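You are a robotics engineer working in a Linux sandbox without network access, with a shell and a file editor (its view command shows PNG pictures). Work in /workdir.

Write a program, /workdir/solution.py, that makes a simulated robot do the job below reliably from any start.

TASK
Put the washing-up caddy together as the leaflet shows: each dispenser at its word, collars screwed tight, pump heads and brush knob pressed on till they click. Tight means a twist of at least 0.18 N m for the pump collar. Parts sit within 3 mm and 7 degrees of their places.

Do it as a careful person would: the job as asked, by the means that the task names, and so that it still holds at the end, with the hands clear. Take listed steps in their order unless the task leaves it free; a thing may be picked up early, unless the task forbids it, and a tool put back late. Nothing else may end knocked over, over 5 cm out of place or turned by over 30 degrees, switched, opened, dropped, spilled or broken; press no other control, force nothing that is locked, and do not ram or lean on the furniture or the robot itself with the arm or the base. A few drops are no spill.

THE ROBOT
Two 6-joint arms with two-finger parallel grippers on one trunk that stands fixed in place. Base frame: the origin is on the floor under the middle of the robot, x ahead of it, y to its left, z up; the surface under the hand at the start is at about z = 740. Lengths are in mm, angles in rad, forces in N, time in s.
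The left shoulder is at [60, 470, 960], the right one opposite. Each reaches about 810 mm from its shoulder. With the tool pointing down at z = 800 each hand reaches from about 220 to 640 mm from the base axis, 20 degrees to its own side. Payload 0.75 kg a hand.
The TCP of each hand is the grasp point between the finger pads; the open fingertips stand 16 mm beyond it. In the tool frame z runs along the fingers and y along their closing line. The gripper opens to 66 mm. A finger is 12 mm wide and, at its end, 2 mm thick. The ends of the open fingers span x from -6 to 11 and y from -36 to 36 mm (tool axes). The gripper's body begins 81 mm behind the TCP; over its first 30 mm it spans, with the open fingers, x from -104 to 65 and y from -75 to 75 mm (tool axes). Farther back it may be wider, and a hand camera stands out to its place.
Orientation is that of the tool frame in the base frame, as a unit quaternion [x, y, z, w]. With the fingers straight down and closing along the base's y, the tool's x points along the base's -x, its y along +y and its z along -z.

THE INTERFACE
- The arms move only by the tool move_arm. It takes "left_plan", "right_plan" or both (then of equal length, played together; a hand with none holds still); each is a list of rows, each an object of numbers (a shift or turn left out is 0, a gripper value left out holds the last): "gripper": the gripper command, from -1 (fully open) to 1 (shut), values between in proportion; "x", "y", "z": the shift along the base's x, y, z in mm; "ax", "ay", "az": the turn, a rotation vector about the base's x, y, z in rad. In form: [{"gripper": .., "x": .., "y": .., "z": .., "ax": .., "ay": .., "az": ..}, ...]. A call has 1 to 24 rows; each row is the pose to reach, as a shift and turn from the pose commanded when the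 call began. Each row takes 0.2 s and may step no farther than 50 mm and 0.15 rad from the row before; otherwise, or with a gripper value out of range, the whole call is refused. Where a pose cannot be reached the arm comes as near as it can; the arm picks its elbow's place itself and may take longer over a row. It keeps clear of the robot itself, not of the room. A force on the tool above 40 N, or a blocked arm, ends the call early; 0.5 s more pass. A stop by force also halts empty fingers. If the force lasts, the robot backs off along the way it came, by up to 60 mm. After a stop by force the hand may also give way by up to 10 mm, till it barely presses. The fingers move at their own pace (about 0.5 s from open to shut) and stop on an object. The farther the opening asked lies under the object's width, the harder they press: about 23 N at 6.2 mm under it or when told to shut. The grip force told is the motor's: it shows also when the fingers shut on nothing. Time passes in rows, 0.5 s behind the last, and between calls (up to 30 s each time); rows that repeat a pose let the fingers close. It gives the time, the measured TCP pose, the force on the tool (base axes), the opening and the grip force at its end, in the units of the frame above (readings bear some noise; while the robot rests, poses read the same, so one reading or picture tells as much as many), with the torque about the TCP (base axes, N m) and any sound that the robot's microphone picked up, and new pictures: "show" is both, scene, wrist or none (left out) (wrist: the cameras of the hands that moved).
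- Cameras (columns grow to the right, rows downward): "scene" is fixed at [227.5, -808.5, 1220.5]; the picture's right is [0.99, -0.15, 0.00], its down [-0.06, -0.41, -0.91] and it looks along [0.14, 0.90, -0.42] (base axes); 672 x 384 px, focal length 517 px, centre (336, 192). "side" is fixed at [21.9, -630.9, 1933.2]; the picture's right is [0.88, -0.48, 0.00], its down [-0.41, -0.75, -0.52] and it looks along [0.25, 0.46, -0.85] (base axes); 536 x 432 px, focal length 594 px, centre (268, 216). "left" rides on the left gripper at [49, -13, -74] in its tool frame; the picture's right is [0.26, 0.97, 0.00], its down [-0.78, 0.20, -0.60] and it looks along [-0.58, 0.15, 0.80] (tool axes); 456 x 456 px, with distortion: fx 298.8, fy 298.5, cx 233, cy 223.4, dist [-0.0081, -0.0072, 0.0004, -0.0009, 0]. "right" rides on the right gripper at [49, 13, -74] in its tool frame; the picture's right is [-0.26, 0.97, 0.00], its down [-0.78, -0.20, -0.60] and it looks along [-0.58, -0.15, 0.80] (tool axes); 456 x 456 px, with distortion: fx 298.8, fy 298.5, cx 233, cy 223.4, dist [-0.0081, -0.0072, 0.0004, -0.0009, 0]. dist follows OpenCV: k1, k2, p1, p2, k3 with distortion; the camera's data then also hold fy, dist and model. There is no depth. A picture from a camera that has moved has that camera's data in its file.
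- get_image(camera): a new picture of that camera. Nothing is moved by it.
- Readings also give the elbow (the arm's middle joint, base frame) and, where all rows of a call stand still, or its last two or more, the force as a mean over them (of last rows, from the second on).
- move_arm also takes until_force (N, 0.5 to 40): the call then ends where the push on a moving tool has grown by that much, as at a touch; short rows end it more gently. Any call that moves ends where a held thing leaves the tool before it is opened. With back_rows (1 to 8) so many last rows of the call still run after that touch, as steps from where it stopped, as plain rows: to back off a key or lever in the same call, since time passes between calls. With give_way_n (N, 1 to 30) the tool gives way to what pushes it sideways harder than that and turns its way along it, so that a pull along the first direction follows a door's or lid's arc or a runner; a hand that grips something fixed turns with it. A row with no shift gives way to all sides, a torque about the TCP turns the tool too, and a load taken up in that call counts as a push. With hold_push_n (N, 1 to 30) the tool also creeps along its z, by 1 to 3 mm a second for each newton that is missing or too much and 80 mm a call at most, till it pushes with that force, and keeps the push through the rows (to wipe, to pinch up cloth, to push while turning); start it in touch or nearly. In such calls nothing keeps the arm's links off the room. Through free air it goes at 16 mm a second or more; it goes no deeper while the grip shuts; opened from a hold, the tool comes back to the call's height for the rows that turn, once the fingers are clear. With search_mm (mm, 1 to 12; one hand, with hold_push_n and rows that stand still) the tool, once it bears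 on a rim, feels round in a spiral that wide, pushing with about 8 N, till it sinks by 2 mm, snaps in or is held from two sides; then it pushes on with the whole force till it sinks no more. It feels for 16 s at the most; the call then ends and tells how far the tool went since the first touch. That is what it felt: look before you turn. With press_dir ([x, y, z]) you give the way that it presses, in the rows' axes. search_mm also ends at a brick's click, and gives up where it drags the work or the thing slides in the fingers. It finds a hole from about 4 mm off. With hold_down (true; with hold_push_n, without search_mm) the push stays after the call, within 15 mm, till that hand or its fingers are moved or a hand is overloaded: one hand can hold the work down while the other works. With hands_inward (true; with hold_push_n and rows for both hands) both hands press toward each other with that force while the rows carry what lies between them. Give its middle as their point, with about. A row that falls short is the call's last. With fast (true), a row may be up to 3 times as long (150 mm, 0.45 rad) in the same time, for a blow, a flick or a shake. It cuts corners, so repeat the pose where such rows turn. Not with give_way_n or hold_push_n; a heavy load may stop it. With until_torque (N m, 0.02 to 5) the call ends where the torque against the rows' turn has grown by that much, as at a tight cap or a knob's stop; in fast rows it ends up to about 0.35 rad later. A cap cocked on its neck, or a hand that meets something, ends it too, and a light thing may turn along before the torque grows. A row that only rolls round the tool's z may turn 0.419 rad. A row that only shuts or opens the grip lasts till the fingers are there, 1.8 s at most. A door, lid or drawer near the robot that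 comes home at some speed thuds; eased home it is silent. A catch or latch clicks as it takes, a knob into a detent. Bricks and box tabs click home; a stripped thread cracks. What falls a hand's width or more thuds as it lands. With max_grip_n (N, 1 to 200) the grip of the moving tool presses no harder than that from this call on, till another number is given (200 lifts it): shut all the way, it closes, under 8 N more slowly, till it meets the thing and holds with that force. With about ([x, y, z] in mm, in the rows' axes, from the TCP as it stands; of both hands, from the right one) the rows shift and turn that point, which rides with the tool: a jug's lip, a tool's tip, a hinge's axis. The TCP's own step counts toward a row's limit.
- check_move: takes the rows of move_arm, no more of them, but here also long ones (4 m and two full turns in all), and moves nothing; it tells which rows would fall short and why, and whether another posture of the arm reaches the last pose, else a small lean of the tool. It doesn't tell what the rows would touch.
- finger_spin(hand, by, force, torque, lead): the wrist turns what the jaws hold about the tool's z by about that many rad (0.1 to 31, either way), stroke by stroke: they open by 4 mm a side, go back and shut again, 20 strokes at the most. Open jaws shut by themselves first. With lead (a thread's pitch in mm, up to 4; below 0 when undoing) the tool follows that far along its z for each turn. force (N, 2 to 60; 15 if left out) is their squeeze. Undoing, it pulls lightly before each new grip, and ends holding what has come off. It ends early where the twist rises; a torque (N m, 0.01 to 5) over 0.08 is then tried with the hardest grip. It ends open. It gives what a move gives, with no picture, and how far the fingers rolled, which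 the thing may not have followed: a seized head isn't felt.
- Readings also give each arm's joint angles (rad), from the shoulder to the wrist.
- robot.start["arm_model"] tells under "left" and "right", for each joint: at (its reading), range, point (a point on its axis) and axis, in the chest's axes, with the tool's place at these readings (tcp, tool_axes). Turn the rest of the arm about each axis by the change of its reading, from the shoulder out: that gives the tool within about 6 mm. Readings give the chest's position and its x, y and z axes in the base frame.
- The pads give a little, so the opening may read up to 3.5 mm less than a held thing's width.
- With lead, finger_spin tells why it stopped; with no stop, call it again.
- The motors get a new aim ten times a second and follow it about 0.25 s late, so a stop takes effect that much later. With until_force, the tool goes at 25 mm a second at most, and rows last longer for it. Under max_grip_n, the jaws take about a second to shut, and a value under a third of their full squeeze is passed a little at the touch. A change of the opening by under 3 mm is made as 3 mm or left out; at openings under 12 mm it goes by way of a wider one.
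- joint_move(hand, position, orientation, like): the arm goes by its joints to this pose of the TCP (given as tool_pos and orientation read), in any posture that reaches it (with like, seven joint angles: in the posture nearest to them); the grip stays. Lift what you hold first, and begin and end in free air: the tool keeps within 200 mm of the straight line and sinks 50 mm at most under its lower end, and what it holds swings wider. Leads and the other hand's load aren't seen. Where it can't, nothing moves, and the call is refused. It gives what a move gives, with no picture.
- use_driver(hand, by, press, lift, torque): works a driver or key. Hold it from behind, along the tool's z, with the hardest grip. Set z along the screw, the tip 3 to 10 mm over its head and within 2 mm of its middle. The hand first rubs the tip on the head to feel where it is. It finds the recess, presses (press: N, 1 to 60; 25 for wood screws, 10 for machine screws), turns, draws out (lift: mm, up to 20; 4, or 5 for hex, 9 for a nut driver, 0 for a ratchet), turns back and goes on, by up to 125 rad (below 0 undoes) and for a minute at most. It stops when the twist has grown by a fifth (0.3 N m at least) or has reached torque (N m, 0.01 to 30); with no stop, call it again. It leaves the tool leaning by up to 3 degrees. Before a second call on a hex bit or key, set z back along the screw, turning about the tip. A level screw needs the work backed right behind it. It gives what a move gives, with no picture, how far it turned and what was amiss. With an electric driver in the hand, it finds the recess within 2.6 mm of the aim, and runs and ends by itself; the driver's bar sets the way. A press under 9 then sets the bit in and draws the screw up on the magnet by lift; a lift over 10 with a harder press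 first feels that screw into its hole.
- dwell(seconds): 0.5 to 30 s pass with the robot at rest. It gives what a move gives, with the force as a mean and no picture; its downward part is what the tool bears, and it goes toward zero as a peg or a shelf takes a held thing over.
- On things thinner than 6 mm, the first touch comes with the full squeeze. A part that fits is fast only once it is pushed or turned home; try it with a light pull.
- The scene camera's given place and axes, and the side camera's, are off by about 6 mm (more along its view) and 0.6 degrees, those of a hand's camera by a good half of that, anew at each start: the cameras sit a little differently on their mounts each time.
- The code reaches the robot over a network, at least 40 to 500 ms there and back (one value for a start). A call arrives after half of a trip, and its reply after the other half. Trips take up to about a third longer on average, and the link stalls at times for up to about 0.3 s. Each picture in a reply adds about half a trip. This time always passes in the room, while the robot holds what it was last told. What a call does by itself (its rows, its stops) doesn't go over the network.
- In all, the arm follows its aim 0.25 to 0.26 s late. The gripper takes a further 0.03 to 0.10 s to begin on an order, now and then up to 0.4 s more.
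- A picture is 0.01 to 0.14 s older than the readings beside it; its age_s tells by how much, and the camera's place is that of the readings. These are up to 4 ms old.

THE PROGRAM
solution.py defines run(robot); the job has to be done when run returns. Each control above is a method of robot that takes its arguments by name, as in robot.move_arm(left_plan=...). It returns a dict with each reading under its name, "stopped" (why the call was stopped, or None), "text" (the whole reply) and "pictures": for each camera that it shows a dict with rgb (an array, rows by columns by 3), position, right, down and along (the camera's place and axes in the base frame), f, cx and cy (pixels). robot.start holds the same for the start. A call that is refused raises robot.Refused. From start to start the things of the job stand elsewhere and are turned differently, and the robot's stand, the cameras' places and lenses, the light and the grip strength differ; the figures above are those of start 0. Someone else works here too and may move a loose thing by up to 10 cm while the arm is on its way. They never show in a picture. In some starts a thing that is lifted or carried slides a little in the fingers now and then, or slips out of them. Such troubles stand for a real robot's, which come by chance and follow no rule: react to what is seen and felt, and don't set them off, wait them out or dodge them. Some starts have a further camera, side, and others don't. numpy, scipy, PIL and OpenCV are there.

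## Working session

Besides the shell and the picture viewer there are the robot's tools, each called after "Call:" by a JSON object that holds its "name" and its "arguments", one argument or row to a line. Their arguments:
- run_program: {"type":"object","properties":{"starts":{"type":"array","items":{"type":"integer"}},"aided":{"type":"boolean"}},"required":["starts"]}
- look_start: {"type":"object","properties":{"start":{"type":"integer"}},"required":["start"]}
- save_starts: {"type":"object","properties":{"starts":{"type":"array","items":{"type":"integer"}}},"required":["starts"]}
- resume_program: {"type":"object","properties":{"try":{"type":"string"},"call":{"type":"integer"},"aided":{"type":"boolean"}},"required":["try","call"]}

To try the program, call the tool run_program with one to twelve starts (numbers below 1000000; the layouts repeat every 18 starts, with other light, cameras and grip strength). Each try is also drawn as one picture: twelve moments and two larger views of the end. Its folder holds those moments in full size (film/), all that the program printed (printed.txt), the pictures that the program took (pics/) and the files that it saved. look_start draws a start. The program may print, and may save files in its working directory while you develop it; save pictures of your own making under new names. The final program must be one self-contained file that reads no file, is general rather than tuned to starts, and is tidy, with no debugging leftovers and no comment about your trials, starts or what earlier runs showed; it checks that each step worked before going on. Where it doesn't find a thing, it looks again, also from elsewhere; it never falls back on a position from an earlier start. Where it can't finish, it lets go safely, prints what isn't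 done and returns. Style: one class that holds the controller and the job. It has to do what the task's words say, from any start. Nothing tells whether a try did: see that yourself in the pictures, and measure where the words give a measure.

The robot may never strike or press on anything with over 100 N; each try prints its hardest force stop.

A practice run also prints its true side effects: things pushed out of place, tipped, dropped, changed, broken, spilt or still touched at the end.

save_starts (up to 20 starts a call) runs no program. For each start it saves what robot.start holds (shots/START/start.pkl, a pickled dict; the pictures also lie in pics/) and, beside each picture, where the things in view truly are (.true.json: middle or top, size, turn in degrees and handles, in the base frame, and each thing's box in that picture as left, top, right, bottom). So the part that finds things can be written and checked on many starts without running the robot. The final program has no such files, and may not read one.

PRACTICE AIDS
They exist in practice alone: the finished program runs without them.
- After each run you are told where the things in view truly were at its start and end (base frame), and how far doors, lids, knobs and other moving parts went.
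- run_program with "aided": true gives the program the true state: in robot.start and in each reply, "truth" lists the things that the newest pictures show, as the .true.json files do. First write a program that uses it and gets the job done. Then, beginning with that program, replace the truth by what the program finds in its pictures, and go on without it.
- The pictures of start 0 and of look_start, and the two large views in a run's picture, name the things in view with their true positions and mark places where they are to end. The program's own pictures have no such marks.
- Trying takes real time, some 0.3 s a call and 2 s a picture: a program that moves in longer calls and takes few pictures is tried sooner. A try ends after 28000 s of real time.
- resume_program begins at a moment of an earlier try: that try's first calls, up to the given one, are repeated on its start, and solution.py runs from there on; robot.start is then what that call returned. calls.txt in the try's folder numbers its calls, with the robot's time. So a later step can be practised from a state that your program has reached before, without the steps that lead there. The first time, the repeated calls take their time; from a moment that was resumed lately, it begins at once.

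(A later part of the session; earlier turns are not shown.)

```bash
cd /workdir && cat src/c_pictures.py
```

```text
# ---------------------------------------------------------------- pictures

def make_view(picture, hand, joints, opening):
    logs = np.log(picture["rgb"].astype(np.float32) + 30)
    return Record(hand=hand, joints=joints, opening=opening, logs=cv2.GaussianBlur(logs, (0, 0), 0.7), fields={},
                  focal=np.array([picture["f"], picture.get("fy", picture["f"])]),
                  centre=np.array([picture["cx"], picture["cy"]]) - 0.5, dist=np.array(picture.get("dist", [0] * 5)).tolist())


def silhouette(views):
    """One view in which the fingers, which stay put in all the views, are black on white."""
    logs = np.median([view.logs for view in views], 0).mean(2)
    level = np.median(logs[:len(logs) // 3])
    return Record(**dict(vars(views[0]), logs=np.dstack([np.clip(logs, level - 0.5, level - 0.1)] * 3), fields={}))


def project(view, points):
    depth = np.maximum(points[..., 2], 1)
    x, y = points[..., 0] / depth, points[..., 1] / depth
    k1, k2, p1, p2, k3 = view.dist
    out = np.minimum(x * x + y * y, 2)
    gain = 1 + out * (k1 + out * (k2 + out * k3))
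    return np.stack([x * gain + 2 * p1 * x * y + p2 * (out + 2 * x * x),
                     y * gain + 2 * p2 * x * y + p1 * (out + 2 * y * y)], -1) * view.focal + view.centre


def in_picture(view, pixels):
    return ((pixels > 3) & (pixels < np.array(view.logs.shape[1::-1]) - 4)).all(-1)


def pick_up(image, pixels, border=cv2.BORDER_REPLICATE):
    """The image's values at a two-dimensional array of pixels."""
    return cv2.remap(image, pixels.astype(np.float32), None, cv2.INTER_LINEAR, borderMode=border)


def edge_field(view, blur):
    """At each pixel the strength of the edge, as a vector at twice the angle of its normal."""
    if 0 not in view.fields:
        dx, dy = cv2.Sobel(view.logs, -1, 1, 0) / 8, cv2.Sobel(view.logs, -1, 0, 1) / 8
        field = np.dstack([(dx * dx - dy * dy).mean(2), (2 * dx * dy).mean(2)])
        strength = np.maximum(np.sqrt(length(field)) - 0.004, 0)
        view.fields[0] = unit(field) * (strength / (strength + 0.02))[..., None]
    if blur not in view.fields:
        field = view.fields[0]
        view.fields[blur] = cv2.GaussianBlur(field, (0, 0), blur) - 0.7 * cv2.GaussianBlur(field, (0, 0), 3 * blur + 2)
    return view.fields[blur]


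def doubled(normals):
    return np.stack([normals[..., 0] ** 2 - normals[..., 1] ** 2, 2 * normals[..., 0] * normals[..., 1]], -1)


def trace(view, shape, frame, screens, step=4):
    """The visible marks on a shape's outline: place, pixel, normal, and how a motion shifts them along it."""
    local, along = outline(shape, inverse(frame)[:3, 3], step / view.focal[0])
    points = carry(frame, local)
    kept = np.flatnonzero(in_picture(view, project(view, points)) & (points[:, 2] > 10))
    for screen in screens:
        if len(kept):
            kept = kept[~hides(*screen, points[kept])]
    local, points = local[kept], points[kept]
    pixels = project(view, points)
    normals = unit(project(view, carry(frame, local + 0.1 * along[kept])) - pixels)[:, ::-1] * [1, -1]
    across = normals * view.focal / points[:, 2:]
    pull = np.c_[across, -(across * points[:, :2]).sum(1) / points[:, 2]] @ frame[:3, :3]
    return Record(local=local, pixels=pixels, normals=normals, slopes=np.c_[pull, np.cross(local, pull)],
                  blur=0.15 * view.focal[0] / points[:, 2])


def edges_near(view, marks, reach):
    """The offsets and weights of the picture's edges along the normal of each mark."""
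    steps = np.arange(-reach - 0.5, reach + 0.6, 0.5)
    line = marks.pixels[:, None] + steps[:, None] * marks.normals[:, None]
    aside = marks.normals[:, None, ::-1] * [1.5, -1.5]
    values = sum(pick_up(view.logs, line + k * aside) for k in (-1, 0, 1)) / 3
    rise = np.sqrt(((values[:, 2:] - values[:, :-2]) ** 2).mean(2))
    before, here, after = rise[:, :-2], rise[:, 1:-1], rise[:, 2:]
    peak = (here >= before) & (here > after) & (here > 0.012)
    offsets = steps[2:-2] + 0.25 * (before - after) / np.minimum(before - 2 * here + after, -1e-6)
    return np.where(peak, offsets, 0), np.where(peak, (here - 0.012) / (here + 0.04), 0)


def fit_outline(view, shape, frame, screens, spread, motion, rounds):
    """Fits a shape to a picture by a small motion of known covariance."""
    for widths in rounds:
        item = (shape, frame @ twist(motion))
        marks, begun = trace(view, *item, screens + [item]), motion
        if len(marks.local) < 10:
            return Record(motion=motion, quality=0, count=0)
        offsets, strengths = edges_near(view, marks, int(2.5 * widths[0]) + 2)
        for width in widths:
            shifts, slack = marks.slopes @ (motion - begun), np.hypot(width, marks.blur)
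            weights = strengths * np.exp(-0.5 * ((offsets - shifts[:, None]) / slack[:, None]) ** 2)
            total = weights.sum(1)
            misses = (weights * offsets).sum(1) / np.maximum(total, 1e-9) - shifts
            trust = total / (total + 0.03)
            weighted = marks.slopes.T * trust / (4 * slack ** 2)
            grip = weighted @ marks.slopes
            damping = np.linalg.inv(np.eye(6) + grip @ spread)
            news = damping @ weighted @ (misses + marks.slopes @ motion)
            motion = spread @ news
    return Record(motion=motion, news=news, gain=damping @ grip, count=len(marks.local),
                  quality=np.mean(trust * np.exp(-0.6 * (misses / slack) ** 2)))


def search_outline(view, marks, frame, spread, count, random):
    """Likely motions of a shape whose place is known too roughly for a direct fit."""
    chosen = np.linspace(0, len(marks.local) - 1, 80).astype(int)
    values, vectors = np.linalg.eigh(spread)
    root = vectors * np.sqrt(np.maximum(values, 0))
    scale = np.sqrt(((marks.slopes @ root) ** 2).mean(0))
    draws = 1.3 * random.standard_normal((count, 6))
    for blur, keep in ((3, count // 125 + 8), (2, count // 250 + 6), (1.2, 6), (1.2, 6)):
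        pixels = project(view, carry(frame @ twist(draws @ root.T), marks.local[chosen]).astype(np.float32))
        match = pick_up(edge_field(view, blur), pixels, cv2.BORDER_CONSTANT) * doubled(marks.normals[chosen])
        best = draws[np.argsort(0.001 * (draws ** 2).sum(1) - match.sum(2).mean(1))[:keep]]
        jitter = np.minimum(0.45 * blur / np.maximum(scale, 1e-6), 0.5)
        draws = np.r_[best, np.repeat(best, 40, 0) + jitter * random.standard_normal((40 * keep, 6))]
    apart = [best[0]]
    for draw in best:
        if all(length((draw - other) * scale) > 3 for other in apart):
            apart.append(draw)
    return [root @ draw for draw in apart[:3]]


def best_fit(view, shape, frame, screens, spread, random):
    """A shape's fit, with a search first where its place is vague. None if it is out of sight."""
    marks = trace(view, shape, frame, screens + [(shape, frame)], 3)
    if len(marks.local) < 14:
        return None
    vague = np.sqrt(np.mean((marks.slopes @ spread * marks.slopes).sum(1)))
    starts = [np.zeros(6)]
    if vague > 2.5:
        starts += search_outline(view, marks, frame, spread, int(min(25 * vague ** 2, 4000)), random)
    rounds = [(4, 3, 2), (2, 1.4, 1), (1, 0.7, 0.6)] if vague > 1.2 else [(1.5, 1.0, 0.7), (0.7, 0.6)]
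    fits = [fit_outline(view, shape, frame, screens, spread, start, rounds) for start in starts]
    return max(fits, key=lambda fit: fit.quality * min(1, 1.6 * fit.count / len(marks.local)))


def colours(view, shape, frame, screens, random):
    """The colours, as logarithms, at points spread over what shows of a shape."""
    sight = inverse(frame)[:3, 3] - shape.quads.mean(1)
    areas = np.maximum((unit(sight) * shape.normals).sum(1), 0) * shape.areas
    quads = shape.quads[random.choice(len(areas), 120, p=areas / areas.sum())]
    points = carry(frame, (quads * random.dirichlet(np.ones(4), len(quads))[..., None]).sum(1))
    shown = in_picture(view, project(view, points))
    for screen in screens + [(shape, frame)]:
        shown &= ~hides(*screen, points)
    return pick_up(view.logs, project(view, points)[None])[0, shown]


CELL = 2.0
FLOOR = np.stack(np.meshgrid(np.arange(200, 800, CELL), np.arange(-500, 600, CELL), indexing="ij"), -1)


def free_mask(view, screens):
    """Where in the picture the fingers don't block the sight."""
    mask = np.ones(view.logs.shape[:2], np.float32)
    for shape, frame in screens:
        for quad in project(view, carry(frame, shape.quads)):
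            cv2.fillConvexPoly(mask, np.clip(quad, -2000, 2000).astype(np.int32), 0)
    return cv2.erode(mask, np.ones((13, 13)), borderValue=0)


def plan_view(sights, height, blur):
    """The edges of several (view, camera, mask) sights, laid on one level plane."""
    total, weight = np.zeros(FLOOR.shape, np.float32), np.zeros(FLOOR.shape[:2], np.float32)
    plane = np.dstack([FLOOR, np.full(FLOOR.shape[:2], height)])[::4, ::4]
    for view, camera, mask in sights:
        coarse = project(view, carry(inverse(camera), plane)).astype(np.float32)
        cells = np.dstack(np.meshgrid(np.arange(FLOOR.shape[1]), np.arange(FLOOR.shape[0]))) / 4
        pixels = pick_up(coarse, cells)
        seen = pick_up(mask, pixels, cv2.BORDER_CONSTANT) > 0.5
        field = pick_up(edge_field(view, blur), pixels)[seen]
        angle = np.arctan2(field[:, 1], field[:, 0]) / 2
        normals = np.c_[np.cos(angle), np.sin(angle)]
        level = np.stack([(pick_up(slope, cells)[seen] * normals).sum(1)
                          for slope in np.gradient(coarse, axis=(0, 1))], -1)
        total[seen] += doubled(unit(level)) * length(field)[:, None]
        weight[seen] += 1
    return total / (weight[..., None] + min(len(sights) / 4, 2))


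def rim_matches(kind, plane_at, area, count):
    """The upright poses within an area at which a kind's rims best match the edges on their planes."""
    points, normals = [], []
    extent = length(np.concatenate(kind.rims)[:, :2]).max()
    for rim in kind.rims:
        ahead = np.roll(rim, -1, 0) - rim
        for corner, edge in zip(rim, ahead):
            pieces = int(np.ceil(length(edge) / max(4, extent / 9)))
            points += [corner + edge * (k + 0.5) / pieces for k in range(pieces)]
            normals += [unit(np.array([edge[1], -edge[0], 0]))] * pieces
    points, normals = np.array(points), np.array(normals)
    margin = int(extent / CELL) + 2
    planes = {z: np.pad(plane_at(TABLE + z).transpose(2, 0, 1), ((0, 0), (margin, margin), (margin, margin)))
              for z in set(points[:, 2])}
    rows, columns = FLOOR.shape[:2]
    best, best_yaw = np.full((rows, columns), -1, np.float32), np.zeros((rows, columns))
    for yaw in np.arange(-kind.swing, kind.swing, max(3.5 / extent, 0.03)) if kind.turns < ROUND else [0]:
        score = np.zeros((rows, columns), np.float32)
        cells = np.round(carry(spin(2, yaw), points)[:, :2] / CELL).astype(int) + margin
        for (i, j), z, weights in zip(cells, points[:, 2], doubled(carry(spin(2, yaw), normals)) / len(points)):
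            for plane, weight in zip(planes[z], weights):
                score = cv2.scaleAdd(plane[i:i + rows, j:j + columns], weight, score)
        best_yaw[score > best] = yaw
        best = np.maximum(best, score)
    peaks = np.argwhere(area & (best > 0) & (best == cv2.dilate(best, np.ones(kind.apart))))
    peaks = peaks[np.argsort(-best[tuple(peaks.T)])[:count]]
    return [pose([*FLOOR[i, j], TABLE], [0, 0, best_yaw[i, j]]) for i, j in peaks]
```

```bash
cd /workdir && cat src/d_sense.py src/e_move.py
```

```text
# ---------------------------------------------------------------- the controller and the job

STATES = 6 * 25
LEARNING = 0.3
SURVEY = [(400, 100, 950, -0.8), (400, 200, 950, -1.8), (300, 150, 1000, 0), (450, 220, 960, -0.2),
          (430, 260, 960, 0.7), (320, 330, 1000, 0), (350, 200, 970, 1.7)]
DETOUR, RISKY = 1.0, 8.0
WOBBLE = np.repeat([0.6, 0.003], 3)
PLAY = np.array([0.5, 0.5, 0.3, 0.01, 0.01, 0.02])
MEETING = np.array([330, 0, 960])
PITCH, SNUG_AT, TIGHT_AT = 2.5, -9.9, -10.8
FIRM = np.array([0.19, 0.3, 0.4])


class Mishap(Exception):
    """Something did not go as planned; the step has to be taken anew."""


class Missing(Mishap):
    """A part is not where it was believed to be."""

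    def __init__(self, part):
        super().__init__(f"the {part.name} is not where it was")
        self.part = part


class Node:
    """Something whose pose the filter holds, relative to a parent or to the room."""

    def __init__(self, slot, frame, parent=None, **more):
        self.slot, self.frame, self.parent = slot, frame, parent
        self.hand = self.rest = None
        vars(self).update(more)


class CaddyJob:
    def __init__(self, robot):
        self.robot, self.reading = robot, robot.start
        self.random = np.random.default_rng(0)
        self.spread, self.nodes = np.zeros((STATES, STATES)), []
        self.parts = {name: self.add_node(np.eye(4), name=name, kind=KINDS[kind], tint=np.array(tint), found=False)
                      for name, (kind, *tint) in PARTS.items()}
        self.arms, self.tools, self.cameras = {}, {}, {}
        for hand in HANDS:
            stand = self.add_node(np.eye(4))
            self.loosen(stand, [9, 4, 3, 0.008, 0.008, 0.003], inverse(pose(SHOULDER[hand])))
            joints = read_joints(hand, robot.start)
            arm = self.add_node(None, stand, hand=hand, offsets=np.zeros(6), joints=joints,
                                aim=joints - sag(hand, joints), opening=66.0)
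            self.loosen(arm, [0.013, 0.013, 0.013, 0.045, 0.045, 0.045])
            picture = robot.start["pictures"][hand]
            camera = np.eye(4)
            camera[:3] = np.c_[picture["right"], picture["down"], picture["along"], picture["position"]]
            mount = twist(untwist(inverse(forward(hand, joints)) @ camera))
            self.arms[hand], self.tools[hand] = arm, self.add_node(np.eye(4), arm)
            self.cameras[hand] = self.add_node(mount, self.tools[hand])
            self.loosen(self.cameras[hand], [3, 3, 7, 0.006, 0.006, 0.006])
        self.first_spread = self.spread.copy()
        self.busy = self.work_area = None
        self.done, self.clicked = set(), False

    # ------------------------------------------------------------ the filter

    def add_node(self, frame, parent=None, **more):
        first = 6 * len(self.nodes)
        self.nodes.append(Node(slice(first, first + 6), frame, parent, **more))
        return self.nodes[-1]

    def loosen(self, node, doubts, frame=None):
        """Adds doubt to a node's pose, along its own axes or those from which it is seen in the frame."""
        root = np.diag(np.array(doubts, float))
        if frame is not None:
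            root = adjoint(inverse(frame)) @ root
        self.spread[node.slot, node.slot] += root @ root.T

    def fade(self, node, rest, doubts, keep):
        """Keeps only a share of what is known of a node, which else lies within the doubts of its rest."""
        node.frame = rest @ twist(keep * untwist(inverse(rest) @ node.frame))
        self.spread[node.slot] *= keep
        self.spread[:, node.slot] *= keep
        self.loosen(node, np.multiply(doubts, np.sqrt(1 - keep ** 2)))

    def settle(self, node, frame, parent, doubts):
        """Forgets what was known of a node and puts it at this pose relative to a parent."""
        node.parent, node.rest = parent, None
        self.fade(node, frame, doubts, 0)

    def lodge(self, part, host, seat):
        """Takes a part to rest on a host, with a little play."""
        self.settle(part, seat, host, self.play_of(part))
        part.rest, part.found = seat, True

    @staticmethod
    def play_of(part):
        return PLAY * [1, 1, 1, 1, 1, part.kind.turns < ROUND]

    def drift(self, hand, travel):
        """What the arm's model misses in one posture fades as the joints travel on."""
        self.fade(self.tools[hand], np.eye(4), WOBBLE, np.exp(-travel / 0.3))

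    def locate(self, node, view=None):
        """A node's pose in the room, and how the filter's errors move it."""
        if node is None:
            return np.eye(4), np.zeros((6, STATES))
        outer, slopes = self.locate(node.parent, view)
        if node.hand:
            joints = (view.joints if view and view.hand == node.hand else node.joints) + node.offsets
            slopes[:, node.slot] = adjoint(outer) @ jacobian(node.hand, joints, np.zeros(3))
            return outer @ forward(node.hand, joints), slopes
        frame = outer @ node.frame
        if node.slot:
            slopes[:, node.slot] = adjoint(frame)
        return frame, slopes

    def place(self, node, view=None):
        if node is None:
            return np.eye(4)
        if node.hand:
            joints = view.joints if view and view.hand == node.hand else node.joints
            return node.parent.frame @ forward(node.hand, joints + node.offsets)
        return self.place(node.parent, view) @ node.frame

    def correct(self, fit):
        """Takes a fit into the filter."""
        cross = self.spread @ fit.slopes.T
        step = cross @ fit.news
        self.spread -= cross @ fit.gain @ cross.T
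        self.spread = (self.spread + self.spread.T) / 2
        for node in self.nodes:
            if node.hand:
                node.offsets = node.offsets + step[node.slot]
            else:
                node.frame = node.frame @ twist(step[node.slot])

    def belief(self):
        return self.spread.copy(), [dict(vars(node)) for node in self.nodes]

    def adopt(self, belief):
        self.spread, states = belief
        for node, state in zip(self.nodes, states):
            vars(node).update(state)

    @contextmanager
    def supposing(self):
        """Whatever the filter takes in within this block is forgotten afterwards."""
        belief = self.belief()
        try:
            yield
        finally:
            self.adopt(belief)

    def known(self, *but):
        return [part for part in self.parts.values() if part.found and part not in but]

    def stand_at(self, part, frame, doubt):
        """Takes a part to stand on the table at about this pose."""
        swing = 0 if part.kind.turns == ROUND else doubt / part.kind.shape.radius
        self.settle(part, upright(frame), None, [doubt, doubt, 0.15, 0.002, 0.002, swing])
        part.found = True

    # ------------------------------------------------------------ seeing

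    def fingers(self, view):
        return Node(None, np.eye(4), self.tools[view.hand], kind=finger_pair(round(view.opening, 1)))

    def sighted(self, view, nodes):
        """The shapes of the nodes with their poses as seen from the camera."""
        back = inverse(self.place(self.cameras[view.hand], view))
        return [(node.kind.shape, back @ self.place(node, view)) for node in nodes]

    def screens(self, view, but=None):
        """What may hide something in a view."""
        return self.sighted(view, [self.fingers(view)] + self.known(but))

    def match(self, view, node):
        """Fits a node to a view, within what the filter allows; None if it is out of sight."""
        frame, own = self.locate(node, view)
        slopes = adjoint(inverse(frame)) @ (own - self.locate(self.cameras[view.hand], view)[1])
        noise = np.repeat([0.15, 0.12 / max(node.kind.shape.radius, 30)], 3)
        fit = best_fit(view, *self.sighted(view, [node])[0], self.screens(view, node) if node.slot else [],
                       slopes @ self.spread @ slopes.T + np.diag(noise ** 2), self.random)
        if fit:
            fit.slopes = slopes
        return fit

    def register(self, view, node, least=0.4):
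        """Takes a node's fit to a view into the filter if it is good, and gives the fit."""
        fit = self.match(view, node)
        if fit and fit.quality > least:
            self.correct(fit)
        return fit

    def likeness(self, view, part):
        """How much of a part's outline is filled with its colour, judged against the table round it."""
        frame = self.place(part, view)
        around = lathe([(part.kind.shape.radius + gap, TABLE) for gap in (10, 30, 50)]) + [*frame[:2, 3], 0]
        pixels = project(view, carry(inverse(self.place(self.cameras[view.hand], view)), around))
        table = pick_up(view.logs, pixels)[in_picture(view, pixels)]
        found = colours(view, *self.sighted(view, [part])[0], self.screens(view, part), self.random)
        if len(table) < 10 or len(found) < 5:
            return 0.3
        warmth = table[:, 0] - table[:, 2]
        tints = found - np.median(table[warmth <= np.median(warmth)], 0)
        tints = tints @ np.array([[0, 1, 0], [1, -1, 0], [0, -1, 1]]).T
        slack = [0.35, 0.06, 0.08] + np.array([0, 0.35, 0.35]) * abs(part.tint)
        return np.mean(np.exp(-0.5 * (((tints - part.tint) / slack) ** 2).sum(1)))

    def review(self, views, parts):
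        """Takes in what earlier views show of these parts."""
        for view in views:
            self.drift(view.hand, np.inf)
            for part in parts:
                self.register(view, part)

    def judge(self, part, frame, views, doubt):
        """How well the views bear out that a part stands at about this pose, and the pose that they give."""
        with self.supposing():
            self.stand_at(part, frame, doubt)
            self.review(views, [part])
            fits = [(self.match(view, part), view) for view in views]
            fits = [(fit.quality * self.likeness(view, part) ** 0.5, min(fit.count / part.kind.shape.radius, 2))
                    for fit, view in fits if fit and fit.count]
            score = sum(quality * weight for quality, weight in fits) / (0.3 + sum(weight for _, weight in fits))
            return score, part.frame

    def planes(self, views, blur):
        """The edges of the views on a level plane, as a function of its height."""
        sights = [(view, self.place(self.cameras[view.hand], view),
                   free_mask(view, self.sighted(view, [self.fingers(view)]))) for view in views]
        return lru_cache(None)(lambda height: plan_view(sights, height, blur))

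    def vacant(self, part):
        """The cells of the table at which a part could stand."""
        cells = np.dstack([FLOOR, np.full(FLOOR.shape[:2], TABLE + 5)])
        least = min(part.kind.solids[0, 3:5].min() - 3, 20)
        free = np.ones(FLOOR.shape[:2], bool)
        for other in self.known(part):
            if other.parent is None:
                free &= gaps(other.kind.solids[:1], carry(inverse(other.frame), cells)) > least
        return free

    def find(self, part, views, planes, area=True):
        """Searches the views for a part that stands on the table, and tells whether it is there."""
        trials = []
        for frame in rim_matches(part.kind, planes, area & self.vacant(part), 20):
            trials.append(self.judge(part, frame, views, part.kind.doubt))
            if len(trials) > 1 and max(score for score, _ in trials) > 0.42:
                break
        score, frame = max(trials, key=lambda trial: trial[0], default=(0, None))
        self.note(part.name, round(float(score), 2))
        if score > 0.3:
            self.stand_at(part, frame, 2)
            self.review(views, [part])
        return score > 0.3

    def find_base(self, views):
        """Finds the base while the arms' errors are still unknown, from the views toward the middle."""
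        base, everywhere = self.parts["base"], np.ones(FLOOR.shape[:2], bool)
        trials = [self.judge(base, frame, [view] + [other for other in views[:4] if other is not view], 15)
                  for view in views[:2] for frame in rim_matches(base.kind, self.planes([view], 2.5), everywhere, 2)]
        score, frame = max(trials, key=lambda trial: trial[0], default=(0, None))
        if score > 0.3:
            self.stand_at(base, frame, 15)
            self.review(views, [base])
        return score > 0.3

    def calibrate(self, views, share):
        """Takes in the survey anew, from the present estimates and with this share of the first doubt."""
        self.spread = share ** 2 * self.first_spread
        for part in self.known():
            self.stand_at(part, part.frame, 2)
        for hand in HANDS:
            own = [view for view in views if view.hand == hand]
            for view in [silhouette(own)] + own[:3]:
                self.register(view, self.fingers(view), 0.5)
        self.review(views, self.known())

    def take_stock(self, views):
        """Finds the things that are still missing, and tells whether none is left."""
        base, block = self.parts["base"], self.parts["pump block"]
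        pumps = [part for part in self.parts.values() if part.kind is KINDS["pump"]]
        if not base.found:
            self.calibrate(views, 1)
            if not self.find_base(views):
                return False
            self.calibrate(views, 0.3)
        behind = (FLOOR[..., 0] > base.frame[0, 3] + 60) & (abs(FLOOR[..., 1]) < 200)
        for _ in range(2):
            planes = self.planes(views, 1.2)
            missing = [part for part in self.parts.values() if not part.found and part not in pumps]
            found = [self.find(part, views, planes, behind if part.name == "leaflet" else True) for part in missing]
            self.calibrate(views, 0.2)
            if all(found):
                break
        else:
            return False
        for pump, side in zip(pumps, (30, -30)):
            self.lodge(pump, block, pose([0, side, 109]))
        self.review(views, pumps)
        self.outline_work_area()
        return True

    def outline_work_area(self):
        middles = [part.frame[:2, 3] for part in self.known(self.parts["leaflet"]) if part.parent is None]
        self.work_area = cv2.convexHull(np.array(middles, np.float32))

    def note(self, *words):
        pass

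    # ------------------------------------------------------------ moving

    def take(self, reading):
        self.reading = reading
        self.clicked |= any(sound in str(reading.get("heard")) for sound in ("snap", "click"))
        for hand, arm in self.arms.items():
            joints = read_joints(hand, reading)
            self.drift(hand, length(joints - arm.joints))
            arm.joints, arm.opening = joints, reading[hand + "_grip_width"]

    def send(self, hand, aims, opening=None, **options):
        """Plays one row for each aim of the joints, and gives the reason if the call was stopped."""
        arm = self.arms[hand]
        start, frames = forward(hand, arm.aim), forward(hand, np.array(aims))
        turns = Rotation.from_matrix(frames[:, :3, :3] @ start[:3, :3].T).as_rotvec()
        rows = [dict(zip(("x", "y", "z", "ax", "ay", "az"), map(float, row)))
                for row in np.c_[frames[:, :3, 3] - start[:3, 3], turns]]
        if opening is not None:
            rows[0]["gripper"] = float(np.clip(1 - opening / 33, -1, 1))
        self.take(self.robot.move_arm(**{hand + "_plan": rows}, **options))
        arm.aim = arm.joints - sag(hand, arm.joints) if self.reading["stopped"] else aims[-1]
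        return self.reading["stopped"]

    def play(self, hand, aims, pace, opening=None):
        """Runs through aims of the joints at so many mm a row, easing in and out."""
        aims = np.array([self.arms[hand].aim, *aims])
        frames = forward(hand, aims)
        turns = Rotation.from_matrix(frames[1:, :3, :3] @ frames[:-1, :3, :3].swapaxes(1, 2)).magnitude()
        steps = np.maximum(length(np.diff(frames[:, :3, 3], axis=0)) / pace, turns / min(0.135, pace / 80))
        passed = np.r_[0, np.cumsum(steps)]
        ticks = np.arange(int(passed[-1]) + 3) + 0.5
        marks = np.cumsum(np.minimum(1, np.minimum(ticks / 1.5, ticks[::-1] / 2.5)))
        rows = np.array([np.interp(marks * passed[-1] / marks[-1], passed, column) for column in aims.T]).T
        for rows in np.array_split(rows, int(np.ceil(len(rows) / 22))):
            stopped = self.send(hand, rows, opening)
            if stopped:
                raise Mishap(stopped)

    def follow(self, hand, postures, pace=45, opening=None, free=True):
        """Runs through postures, leading each joint by as much as weight and friction hold it back."""
        arm, aims = self.arms[hand], []
        lead = arm.aim + sag(hand, arm.joints) - arm.joints
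        for here, there in zip([arm.joints, *postures], postures):
            way = np.linspace(here, there, int(abs(there - here).max() / 0.05) + 2)
            moving = abs(there - here) > 2e-4
            lead = np.where(moving, FRICTION * np.sign(there - here), 0.3 * np.clip(lead, -FRICTION, FRICTION))
            aims += list(way - sag(hand, way) + lead)
        self.play(hand, aims, pace, opening)
        if free:
            arm.aim = arm.aim + LEARNING * np.clip(arm.joints - postures[-1], -0.03, 0.03)

    def postures(self, hand, frames):
        """The joint readings at which the tool truly has these poses; NaN where it cannot."""
        arm = self.arms[hand]
        joints = backward(hand, inverse(arm.parent.frame) @ frames @ inverse(self.tools[hand].frame)) - arm.offsets
        return np.where(((joints > JOINT_LOW) & (joints < JOINT_HIGH)).all(-1, keepdims=True), joints, np.nan)

    def posture(self, hand, frame):
        """The joint readings for a pose, with the tool leaning as little as it must to get there."""
        tip = frame[:3, 3]
        leans = np.arange(0, 0.7, 0.004)[:, None] * unit(np.cross(frame[:3, 2], tip - SHOULDER[hand]))
        joints = self.postures(hand, pose(tip, leans) @ pose(-tip) @ frame)
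        joints = joints[~np.isnan(joints[:, 0])]
        if not len(joints):
            raise Mishap("out of reach")
        return joints[0]

    def line(self, hand, start, end):
        """The postures along the straight way between two poses of the tool."""
        step = untwist(inverse(start) @ end)
        shares = np.linspace(0, 1, int(length(step[:3]) / 25) + 2)
        return [self.posture(hand, start @ twist(share * step)) for share in shares]

    def glide(self, hand, frame, pace=25, free=True):
        self.follow(hand, self.line(hand, self.place(self.tools[hand]), frame)[1:], pace, free=free)

    def miss(self, hand, frame, point):
        """The shift of a point on the tool and the turn that are lacking to a pose, and how the joints make them."""
        arm, here = self.arms[hand], self.place(self.tools[hand])
        slopes = jacobian(hand, arm.joints + arm.offsets, carry(inverse(arm.parent.frame) @ here, point))
        return np.r_[carry(frame, point) - carry(here, point), untwist(frame @ inverse(here))[3:]], slopes

    def home_in(self, hand, frame, within=2.5):
        """Mends what a move has left between the tool and its pose, and tells whether there was need."""
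        for moves in range(3):
            miss = self.miss(hand, frame, PAD)[0]
            if length(miss[:3]) < within and length(miss[3:]) < 0.025:
                return moves > 0
            self.follow(hand, [self.posture(hand, frame)], 15)
        return True

    def trim(self, hand, frame, point):
        """Sets the wrist so that the shoulder alone takes a point of the tool to its place; gives that last step.

        The wrist's joints have the least friction, and joints that are left at rest add no error.
        """
        arm = self.arms[hand]
        for remaining in range(3, -1, -1):
            miss, slopes = self.miss(hand, frame, point)
            shoulder, *wrist = np.linalg.solve(slopes[:3, [1, 3, 4]], miss[:3])
            wrist = np.clip(wrist, -0.05, 0.05) * (np.abs(wrist) * length(slopes[:2, 3:5].T) > 0.5)
            if not (remaining and wrist.any()):
                return shoulder
            self.follow(hand, [arm.joints + np.r_[0, 0, 0, wrist, 0]], 15)

    def scrub(self, hand, frame, point):
        """Rubs a point of the tool round its place in a widening spiral, by the wrist alone."""
        miss, slopes = self.miss(hand, frame, point)
        spiral = np.r_[np.linspace(1.5, 4, 21), 2, 0] * np.exp(0.9j * np.arange(23))
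        wrist = np.linalg.lstsq(slopes[:3, 3:5], np.c_[miss[:2] + spiral.view(float).reshape(-1, 2), [0] * 23].T)[0]
        self.send(hand, self.arms[hand].aim + np.pad(np.clip(wrist.T, -0.04, 0.04), ((0, 0), (3, 1))))

    def travel(self, hand, frame, opening=None):
        """Goes up, across and down to a pose, no higher than it must."""
        arm, here, load = self.arms[hand], self.place(self.tools[hand]), self.held(hand)
        if self.busy not in (hand, None):
            self.park(self.busy)
        self.busy = hand
        for height in np.arange(max(here[2, 3], frame[2, 3]), TABLE + 420, 20):
            up = self.line(hand, here, raised(here, height - here[2, 3]))
            down = self.line(hand, raised(frame, height - frame[2, 3]), frame)
            across = np.linspace(up[-1], down[0], int(abs(down[0] - up[-1]).max() / 0.04) + 2)
            points = self.hand_points(hand, across, max(arm.opening, opening or 0), load)
            if self.clearance(*points, load).min() > 17:
                break
        else:
            raise Mishap("no free way")
        if height > here[2, 3] + 1:
            self.follow(hand, up[1:])
        self.follow(hand, down, opening=opening)

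    def push(self, hand, force):
        """Bears down on what the tool touches, by so many N more."""
        arm = self.arms[hand]
        slopes = jacobian(hand, arm.joints, carry(forward(hand, arm.joints), PAD))
        self.play(hand, [arm.aim - force * slopes[2] / STIFFNESS], 6)

    def grip(self, hand, opening):
        self.send(hand, [self.arms[hand].aim], opening)

    def park(self, hand):
        self.travel(hand, pointing([290, 470 * SIDE[hand], 1030], 0))
        self.busy = None

    def snap(self, hand):
        """A picture from the hand's camera, taken at rest."""
        arm = self.arms[hand]
        self.send(hand, [arm.aim], show="wrist")
        return make_view(self.reading["pictures"][hand], hand, arm.joints, arm.opening)

    def tour(self, hands, shift):
        """Pictures of the whole work place, those toward the middle first."""
        views = {}
        for hand in hands:
            self.park(OTHER[hand])
            for index, (x, y, z, azimuth) in enumerate(SURVEY):
                self.travel(hand, pointing(np.add([x, y * SIDE[hand], z], shift), azimuth * SIDE[hand]), 66)
                views[index, hand] = self.snap(hand)
        self.park(self.busy)
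        return [views[key] for key in sorted(views)]
```

```bash
cd /workdir && cat src/f_plan.py src/g_look.py
```

```text
    # ------------------------------------------------------------ planning

    def held(self, hand):
        return next((part for part in self.parts.values() if part.parent is self.tools[hand]), None)

    def hand_points(self, hand, joints, opening, load=None):
        """Points on the forearm, the gripper and its load in the room, and the room that each needs."""
        arm = self.arms[hand]
        frames = chain(hand, joints + arm.offsets)
        points, padding = hand_skin(opening)
        if load:
            points = np.r_[points, carry(load.frame, load.kind.skin)]
        forearm = np.linspace(frames[2][..., :3, 3], frames[4][..., :3, 3], 9, axis=-2)
        points = np.concatenate([forearm, carry(frames[6], points)], -2)
        return carry(arm.parent.frame, points), np.r_[[42] * 9, padding, np.zeros(len(load.kind.skin) if load else 0)]

    def clearance(self, points, padding, *but):
        """The least room that the points have, for each posture; up to 30 mm."""
        room = np.minimum(points[..., 2] - TABLE + 5 - padding, 30)
        padding = np.broadcast_to(padding, room.shape)
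        x, y, z = np.moveaxis(points, -1, 0).copy()
        for part in self.known(*but):
            frame = self.place(part)
            bulk = carry(frame, part.kind.skin)
            low, high = bulk.min(0) - 30 - padding.max(), bulk.max(0) + 30 + padding.max()
            near = (x > low[0]) & (x < high[0]) & (y > low[1]) & (y < high[1]) & (z < high[2])
            near[near] = length(np.maximum(abs(points[near] - (low + high) / 2) - np.ptp(bulk, axis=0) / 2, 0)) \
                < room[near] + padding[near]
            gap = gaps(part.kind.towers, carry(inverse(frame), points[near])) - padding[near]
            room[near] = np.minimum(room[near], gap)
        return room.min(-1)

    def strain(self, hand, frames):
        """How awkward these poses of the tool are for the arm; infinite if out of reach."""
        joints = self.postures(hand, frames)
        margins = np.minimum(joints - JOINT_LOW, JOINT_HIGH - joints) / JOINT_MARGIN
        strain = 3 * np.exp(-margins / 2.5).sum(-1) + 0.15 * joints[..., 3] ** 2 + 0.05 * joints[..., 5] ** 2
        return np.where(margins.min(-1) > 0, strain + RISKY * (margins.min(-1) < 1), np.inf)

    def costs(self, hand, part, frames, opening, rise):
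        """How hard it is to hold a part with these poses of the tool, coming from above."""
        costs = np.maximum(self.strain(hand, frames), self.strain(hand, raised(frames, rise)))
        costs += (np.arccos(np.clip(-frames[..., 2, 2], -1, 1)) / 0.9) ** 2
        able = np.isfinite(costs)
        if able.any():
            room = self.clearance(*self.hand_points(hand, self.postures(hand, frames[able]), opening), part)
            costs[able] += np.where(room > -3, 2.5 * np.exp(-room / 4) + RISKY * (room < 0.5), np.inf)
        return costs

    def grasp_costs(self, part, frames, rise, play, slants=1):
        """The costs of the grasps on a part at these poses: by pose, hand, slant, grip, azimuth and tilt."""
        kind = part.kind
        costs = np.array([[kind.handicaps[:slants]] * len(HANDS)] * len(frames))
        for slant, grip in np.ndindex(costs.shape[2:4]):
            able = np.isfinite(kind.handicaps[slant, grip])
            tools = (frames[:, None] @ kind.grasps[slant, grip, able]).reshape(-1, 4, 4)
            _, first, again = np.unique(tools.round(3), return_index=True, return_inverse=True, axis=0)
            for side, hand in enumerate(HANDS):
                distinct = self.costs(hand, part, tools[first], min(kind.widths[grip] + play, 66), rise)
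                costs[:, side, slant, grip, able] += distinct[again].reshape(len(frames), -1)
        return costs

    def spot_costs(self, part, spot):
        """The costs of the grasps on a part that stands at a spot, for each turn of it."""
        return self.grasp_costs(part, spot @ NOTCHES, self.lift_of(part), part.kind.play)

    def pick_costs(self, part):
        return self.grasp_costs(part, self.place(part)[None], self.lift_of(part), part.kind.play, None)[0]

    def seats(self, step):
        """A step's seat in all the turns that look alike."""
        return step.seat @ NOTCHES[::ROUND // self.parts[step.part].kind.turns]

    def seat_costs(self, step):
        """The costs of the grasps for putting a part on its seat, whichever way round is best."""
        with self.foreseeing(step):
            goals = self.place(self.parts[step.host]) @ self.seats(step)
            return self.grasp_costs(self.parts[step.part], goals, step.mouths[0][0] + 25, step.play).min(0)

    @staticmethod
    def lift_of(part):
        """How far a part is lifted to come free."""
        return 90 if part.kind is KINDS["pump"] else 25

    @contextmanager
    def foreseeing(self, step):
        """Within this block the steps before this one count as done."""
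        with self.supposing():
            for earlier in STEPS[:[other.part for other in STEPS].index(step.part)]:
                if earlier.part not in self.done:
                    self.lodge(self.parts[earlier.part], self.parts[earlier.host], earlier.seat)
            yield

    def spots(self, part, shunned):
        """A few free places on the table, among the parts but not near the shunned ones, for setting a part down."""
        cells = FLOOR[::5, ::5].reshape(-1, 2)
        for other in shunned:
            cells = cells[length(cells - other.frame[:2, 3]) > 200]
        cells = cells[[cv2.pointPolygonTest(self.work_area, tuple(cell), True) > -15 for cell in cells]]
        points = np.c_[cells, np.full(len(cells), TABLE + 5)]
        room = np.min([gaps(other.kind.towers, carry(inverse(self.place(other)), points))
                       for other in self.known(part)], 0) - length(part.kind.skin[:, :2]).max()
        reach = np.sort([length(cells - SHOULDER[hand][:2]) for hand in HANDS], 0)
        worth, spots = np.minimum(room, 40) - 0.3 * np.maximum(reach[0], 540) - 0.05 * np.maximum(reach[1], 600), []
        for cell in cells[room > 10][np.argsort(-worth[room > 10])]:
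            if len(spots) < 8 and all(length(cell - spot[:2, 3]) > 70 for spot in spots):
                spots.append(pose([*cell, TABLE]))
        return spots

    def detours(self, step, there, shunned=()):
        """Spots on the table, each with the costs of going on to the seat from each turn of the part on it."""
        part = self.parts[step.part]
        for spot in self.spots(part, shunned):
            with self.foreseeing(step):
                onward = np.minimum([(there + up).min() for up in self.spot_costs(part, spot)], 3 * RISKY)
            yield spot, onward + length((spot - self.place(part))[:2, 3]) / 1000

    @staticmethod
    def cheapest(part, costs, **more):
        """The grasp of least cost, with the pose in which the open fingers meet the part."""
        kind = part.kind
        side, slant, grip, azimuth, tilt = np.unravel_index(costs.argmin(), costs.shape)
        grasp, meet = kind.grasps[[0, slant], grip, azimuth, tilt]
        return Record(**dict(dict(cost=costs.min(), hand=HANDS[side], width=kind.widths[grip], grasp=grasp, meet=meet,
                                  spot=None, taker=None), **more))

    def plan(self, step, aside=False, shunned=()):
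        """How to take a part: straight to its seat, or first aside to a spot on the table, or to the other hand."""
        part = self.parts[step.part]
        here, there = self.pick_costs(part), self.seat_costs(step)
        plans = [self.cheapest(part, here + (np.inf if aside else there))]
        if part.kind is KINDS["pump"]:
            body = np.array([False, True])[:, None, None]
            for side in np.eye(2, dtype=bool).reshape(2, 2, 1, 1, 1, 1):
                giver = self.cheapest(part, np.where(side & body & (TILTS > 0.95), here, np.inf))
                taker = self.cheapest(part, np.where(~side & ~body & (TILTS > 0.5), there, np.inf))
                plans.append(Record(**dict(vars(giver), cost=giver.cost + taker.cost + DETOUR, taker=taker)))
        elif plans[0].cost > here.min() + there.min() + DETOUR + 0.5:
            for spot, onward in self.detours(step, there, shunned):
                plans += [self.cheapest(part, here + down + rest + DETOUR, spot=spot @ turn)
                          for down, rest, turn in zip(self.spot_costs(part, spot), onward, NOTCHES)]
        best = min(plans, key=lambda plan: plan.cost)
        if best.cost == np.inf:
            raise Mishap("there is no way to take the " + part.name)
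        return best

    def plan_strokes(self, collar):
        """The hand and the last grasp with which a collar is best turned, and how far one stroke turns it."""
        lowest = pose(carry(self.place(collar.parent), [0, 0, TIGHT_AT - 4]))
        costs = np.maximum.accumulate(self.grasp_costs(collar, lowest @ NOTCHES[:11], 40, 10))
        plans = [self.cheapest(collar, costs[count] + 6 / count, sweep=count * NOTCH) for count in range(2, 11)]
        best = min(plans, key=lambda plan: plan.cost)
        if best.cost == np.inf:
            raise Mishap("there is no way to turn the " + collar.name)
        return best

    def in_the_way(self):
        """The step of a part that had better be set aside now, and the parts that it would keep the hands from."""
        loose = [step for step in STEPS if self.parts[step.part].parent is None]
        for step in loose:
            part = self.parts[step.part]
            with self.foreseeing(step):
                later = self.pick_costs(part).min()
            if later < 2:
                continue
            options = [(self.pick_costs(part).min() + DETOUR, step, [])]
            for other in loose:
                neighbour = self.parts[other.part]
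                if 0 < length(neighbour.frame[:2, 3] - part.frame[:2, 3]) < 190:
                    with self.supposing():
                        neighbour.found = False
                        freed = self.pick_costs(part).min()
                    options.append((freed + self.pick_costs(neighbour).min() + 2 * DETOUR, other, [part]))
            cost, first, shunned = min(options, key=lambda option: option[0])
            if cost < later:
                return first, shunned
        return None, []

    # ------------------------------------------------------------ looking closely

    def lineage(self, part):
        """What a part stands on, from the table up, and the part itself."""
        return self.lineage(part.parent) + [part] if part in self.parts.values() else []

    def stir(self, part, amount):
        """Allows for a part having shifted by about so many mm, in the ways that are open to it."""
        radius = max(part.kind.shape.radius, 30)
        swing = 0 if part.kind.turns == ROUND else 1 / radius
        if part.parent is None:
            self.loosen(part, amount * np.array([1, 1, 0.02, 0, 0, swing]))
        elif part.parent in self.tools.values():
            self.loosen(part, amount * np.array([1, 0.3, 1, 0.008, 0.025, 0.015]), pose(-PAD) @ part.frame)
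        elif part.rest is not None and amount < 2:
            self.fade(part, part.rest, self.play_of(part), np.exp(-amount))
        else:
            self.loosen(part, amount * np.array([1, 1, 1, 0.3 / radius, 0.3 / radius, swing]))

    def riders(self, part):
        """What rests on a part, and what rests on that."""
        return [other for other in self.known(part) if part in self.lineage(other) and other.rest is not None]

    def recognise(self, view, part, riders=(), amounts=(0.2, 2, 6), least=0.35):
        """Takes in a part that may have shifted with its riders; tells whether it was seen, None if out of sight."""
        screens, trials = self.screens(view), []
        family = sorted([part, *riders], key=lambda node: -len(trace(view, *self.sighted(view, [node])[0], screens).local))
        for amount in amounts:
            with self.supposing():
                self.stir(part, amount)
                fits = [fit for fit in (self.register(view, node, least if node is part else 0.5) for node in family) if fit]
                if fits:
                    quality = np.average([fit.quality for fit in fits], weights=[fit.count + 1 for fit in fits])
                    trials.append((quality - 0.04 * len(trials), quality, self.belief(), fits))
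                    if quality > 0.6:
                        break
        if not trials:
            return None
        _, quality, belief, fits = max(trials, key=lambda trial: trial[0])
        self.note("  see", part.name, np.array([t[1] for t in trials]), [fit.count for fit in fits], fits[0].motion * [1, 1, 1, 57, 57, 57])
        if quality > least:
            self.adopt(belief)
        return bool(quality > least)

    def look(self, hand, part=None):
        """Takes a picture to place the hand's load anew, and a part with all that it stands on."""
        view, load, lineage = self.snap(hand), self.held(hand), self.lineage(part)
        others = [other for other in self.known(self.parts["leaflet"], *lineage)
                  if other.parent is None or other.rest is not None]
        riders = [other for other in others if self.lineage(other)[0] in lineage]
        for other in others:
            self.stir(other, 0.2)
        if load and self.recognise(view, load) is False:
            raise Missing(load)
        seen = [self.recognise(view, node, riders if node is lineage[0] else ()) for node in lineage]
        if seen and seen[-1] is False:
            raise Missing(lineage[0] if seen[0] is False else part)
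        for other in others:
            if other not in riders:
                self.register(view, other, 0.5)

    def free_hand(self, place):
        """The nearer of the empty hands."""
        return min(HANDS, key=lambda hand: length(place - SHOULDER[hand]) + 1000 * bool(self.held(hand)))

    def circle(self, place):
        """Pictures of a place from several sides."""
        hand, views = self.free_hand(place), []
        reach = (place - SHOULDER[hand])[:2]
        for step, turn in ((-120, 0), (-30, 0.7), (50, 0), (-30, -0.7)):
            spot = SHOULDER[hand][:2] + unit(reach) * np.clip(length(reach) + step, 280, 620)
            self.travel(hand, pointing([*spot, TABLE + 210], np.arctan2(reach[1], reach[0]) + turn), 66)
            views.append(self.snap(hand))
        return views

    def search(self, part):
        """Finds a part anew: first round the place where it was, then all over the table."""
        was = self.place(part)
        views = self.circle(was[:3, 3])
        self.review(views, self.known())
        if part.parent and sum(bool(self.recognise(view, part, (), (6,), 0.5)) for view in views) > 1:
            part.found = True
            return
        if not self.find(part, views, self.planes(views, 1.2), length(FLOOR - was[:2, 3]) < 170):
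            views = self.tour([hand for hand in HANDS if not self.held(hand)], self.random.uniform(-20, 20, 3))
            self.review(views, self.known())
            if not self.find(part, views, self.planes(views, 1.2)):
                raise Mishap(f"the {part.name} is nowhere to be seen")
        turn = heading(was) - heading(part.frame)
        self.stand_at(part, part.frame @ spin(2, turn - wrap(turn, 2 * np.pi / part.kind.turns)), 2)
```

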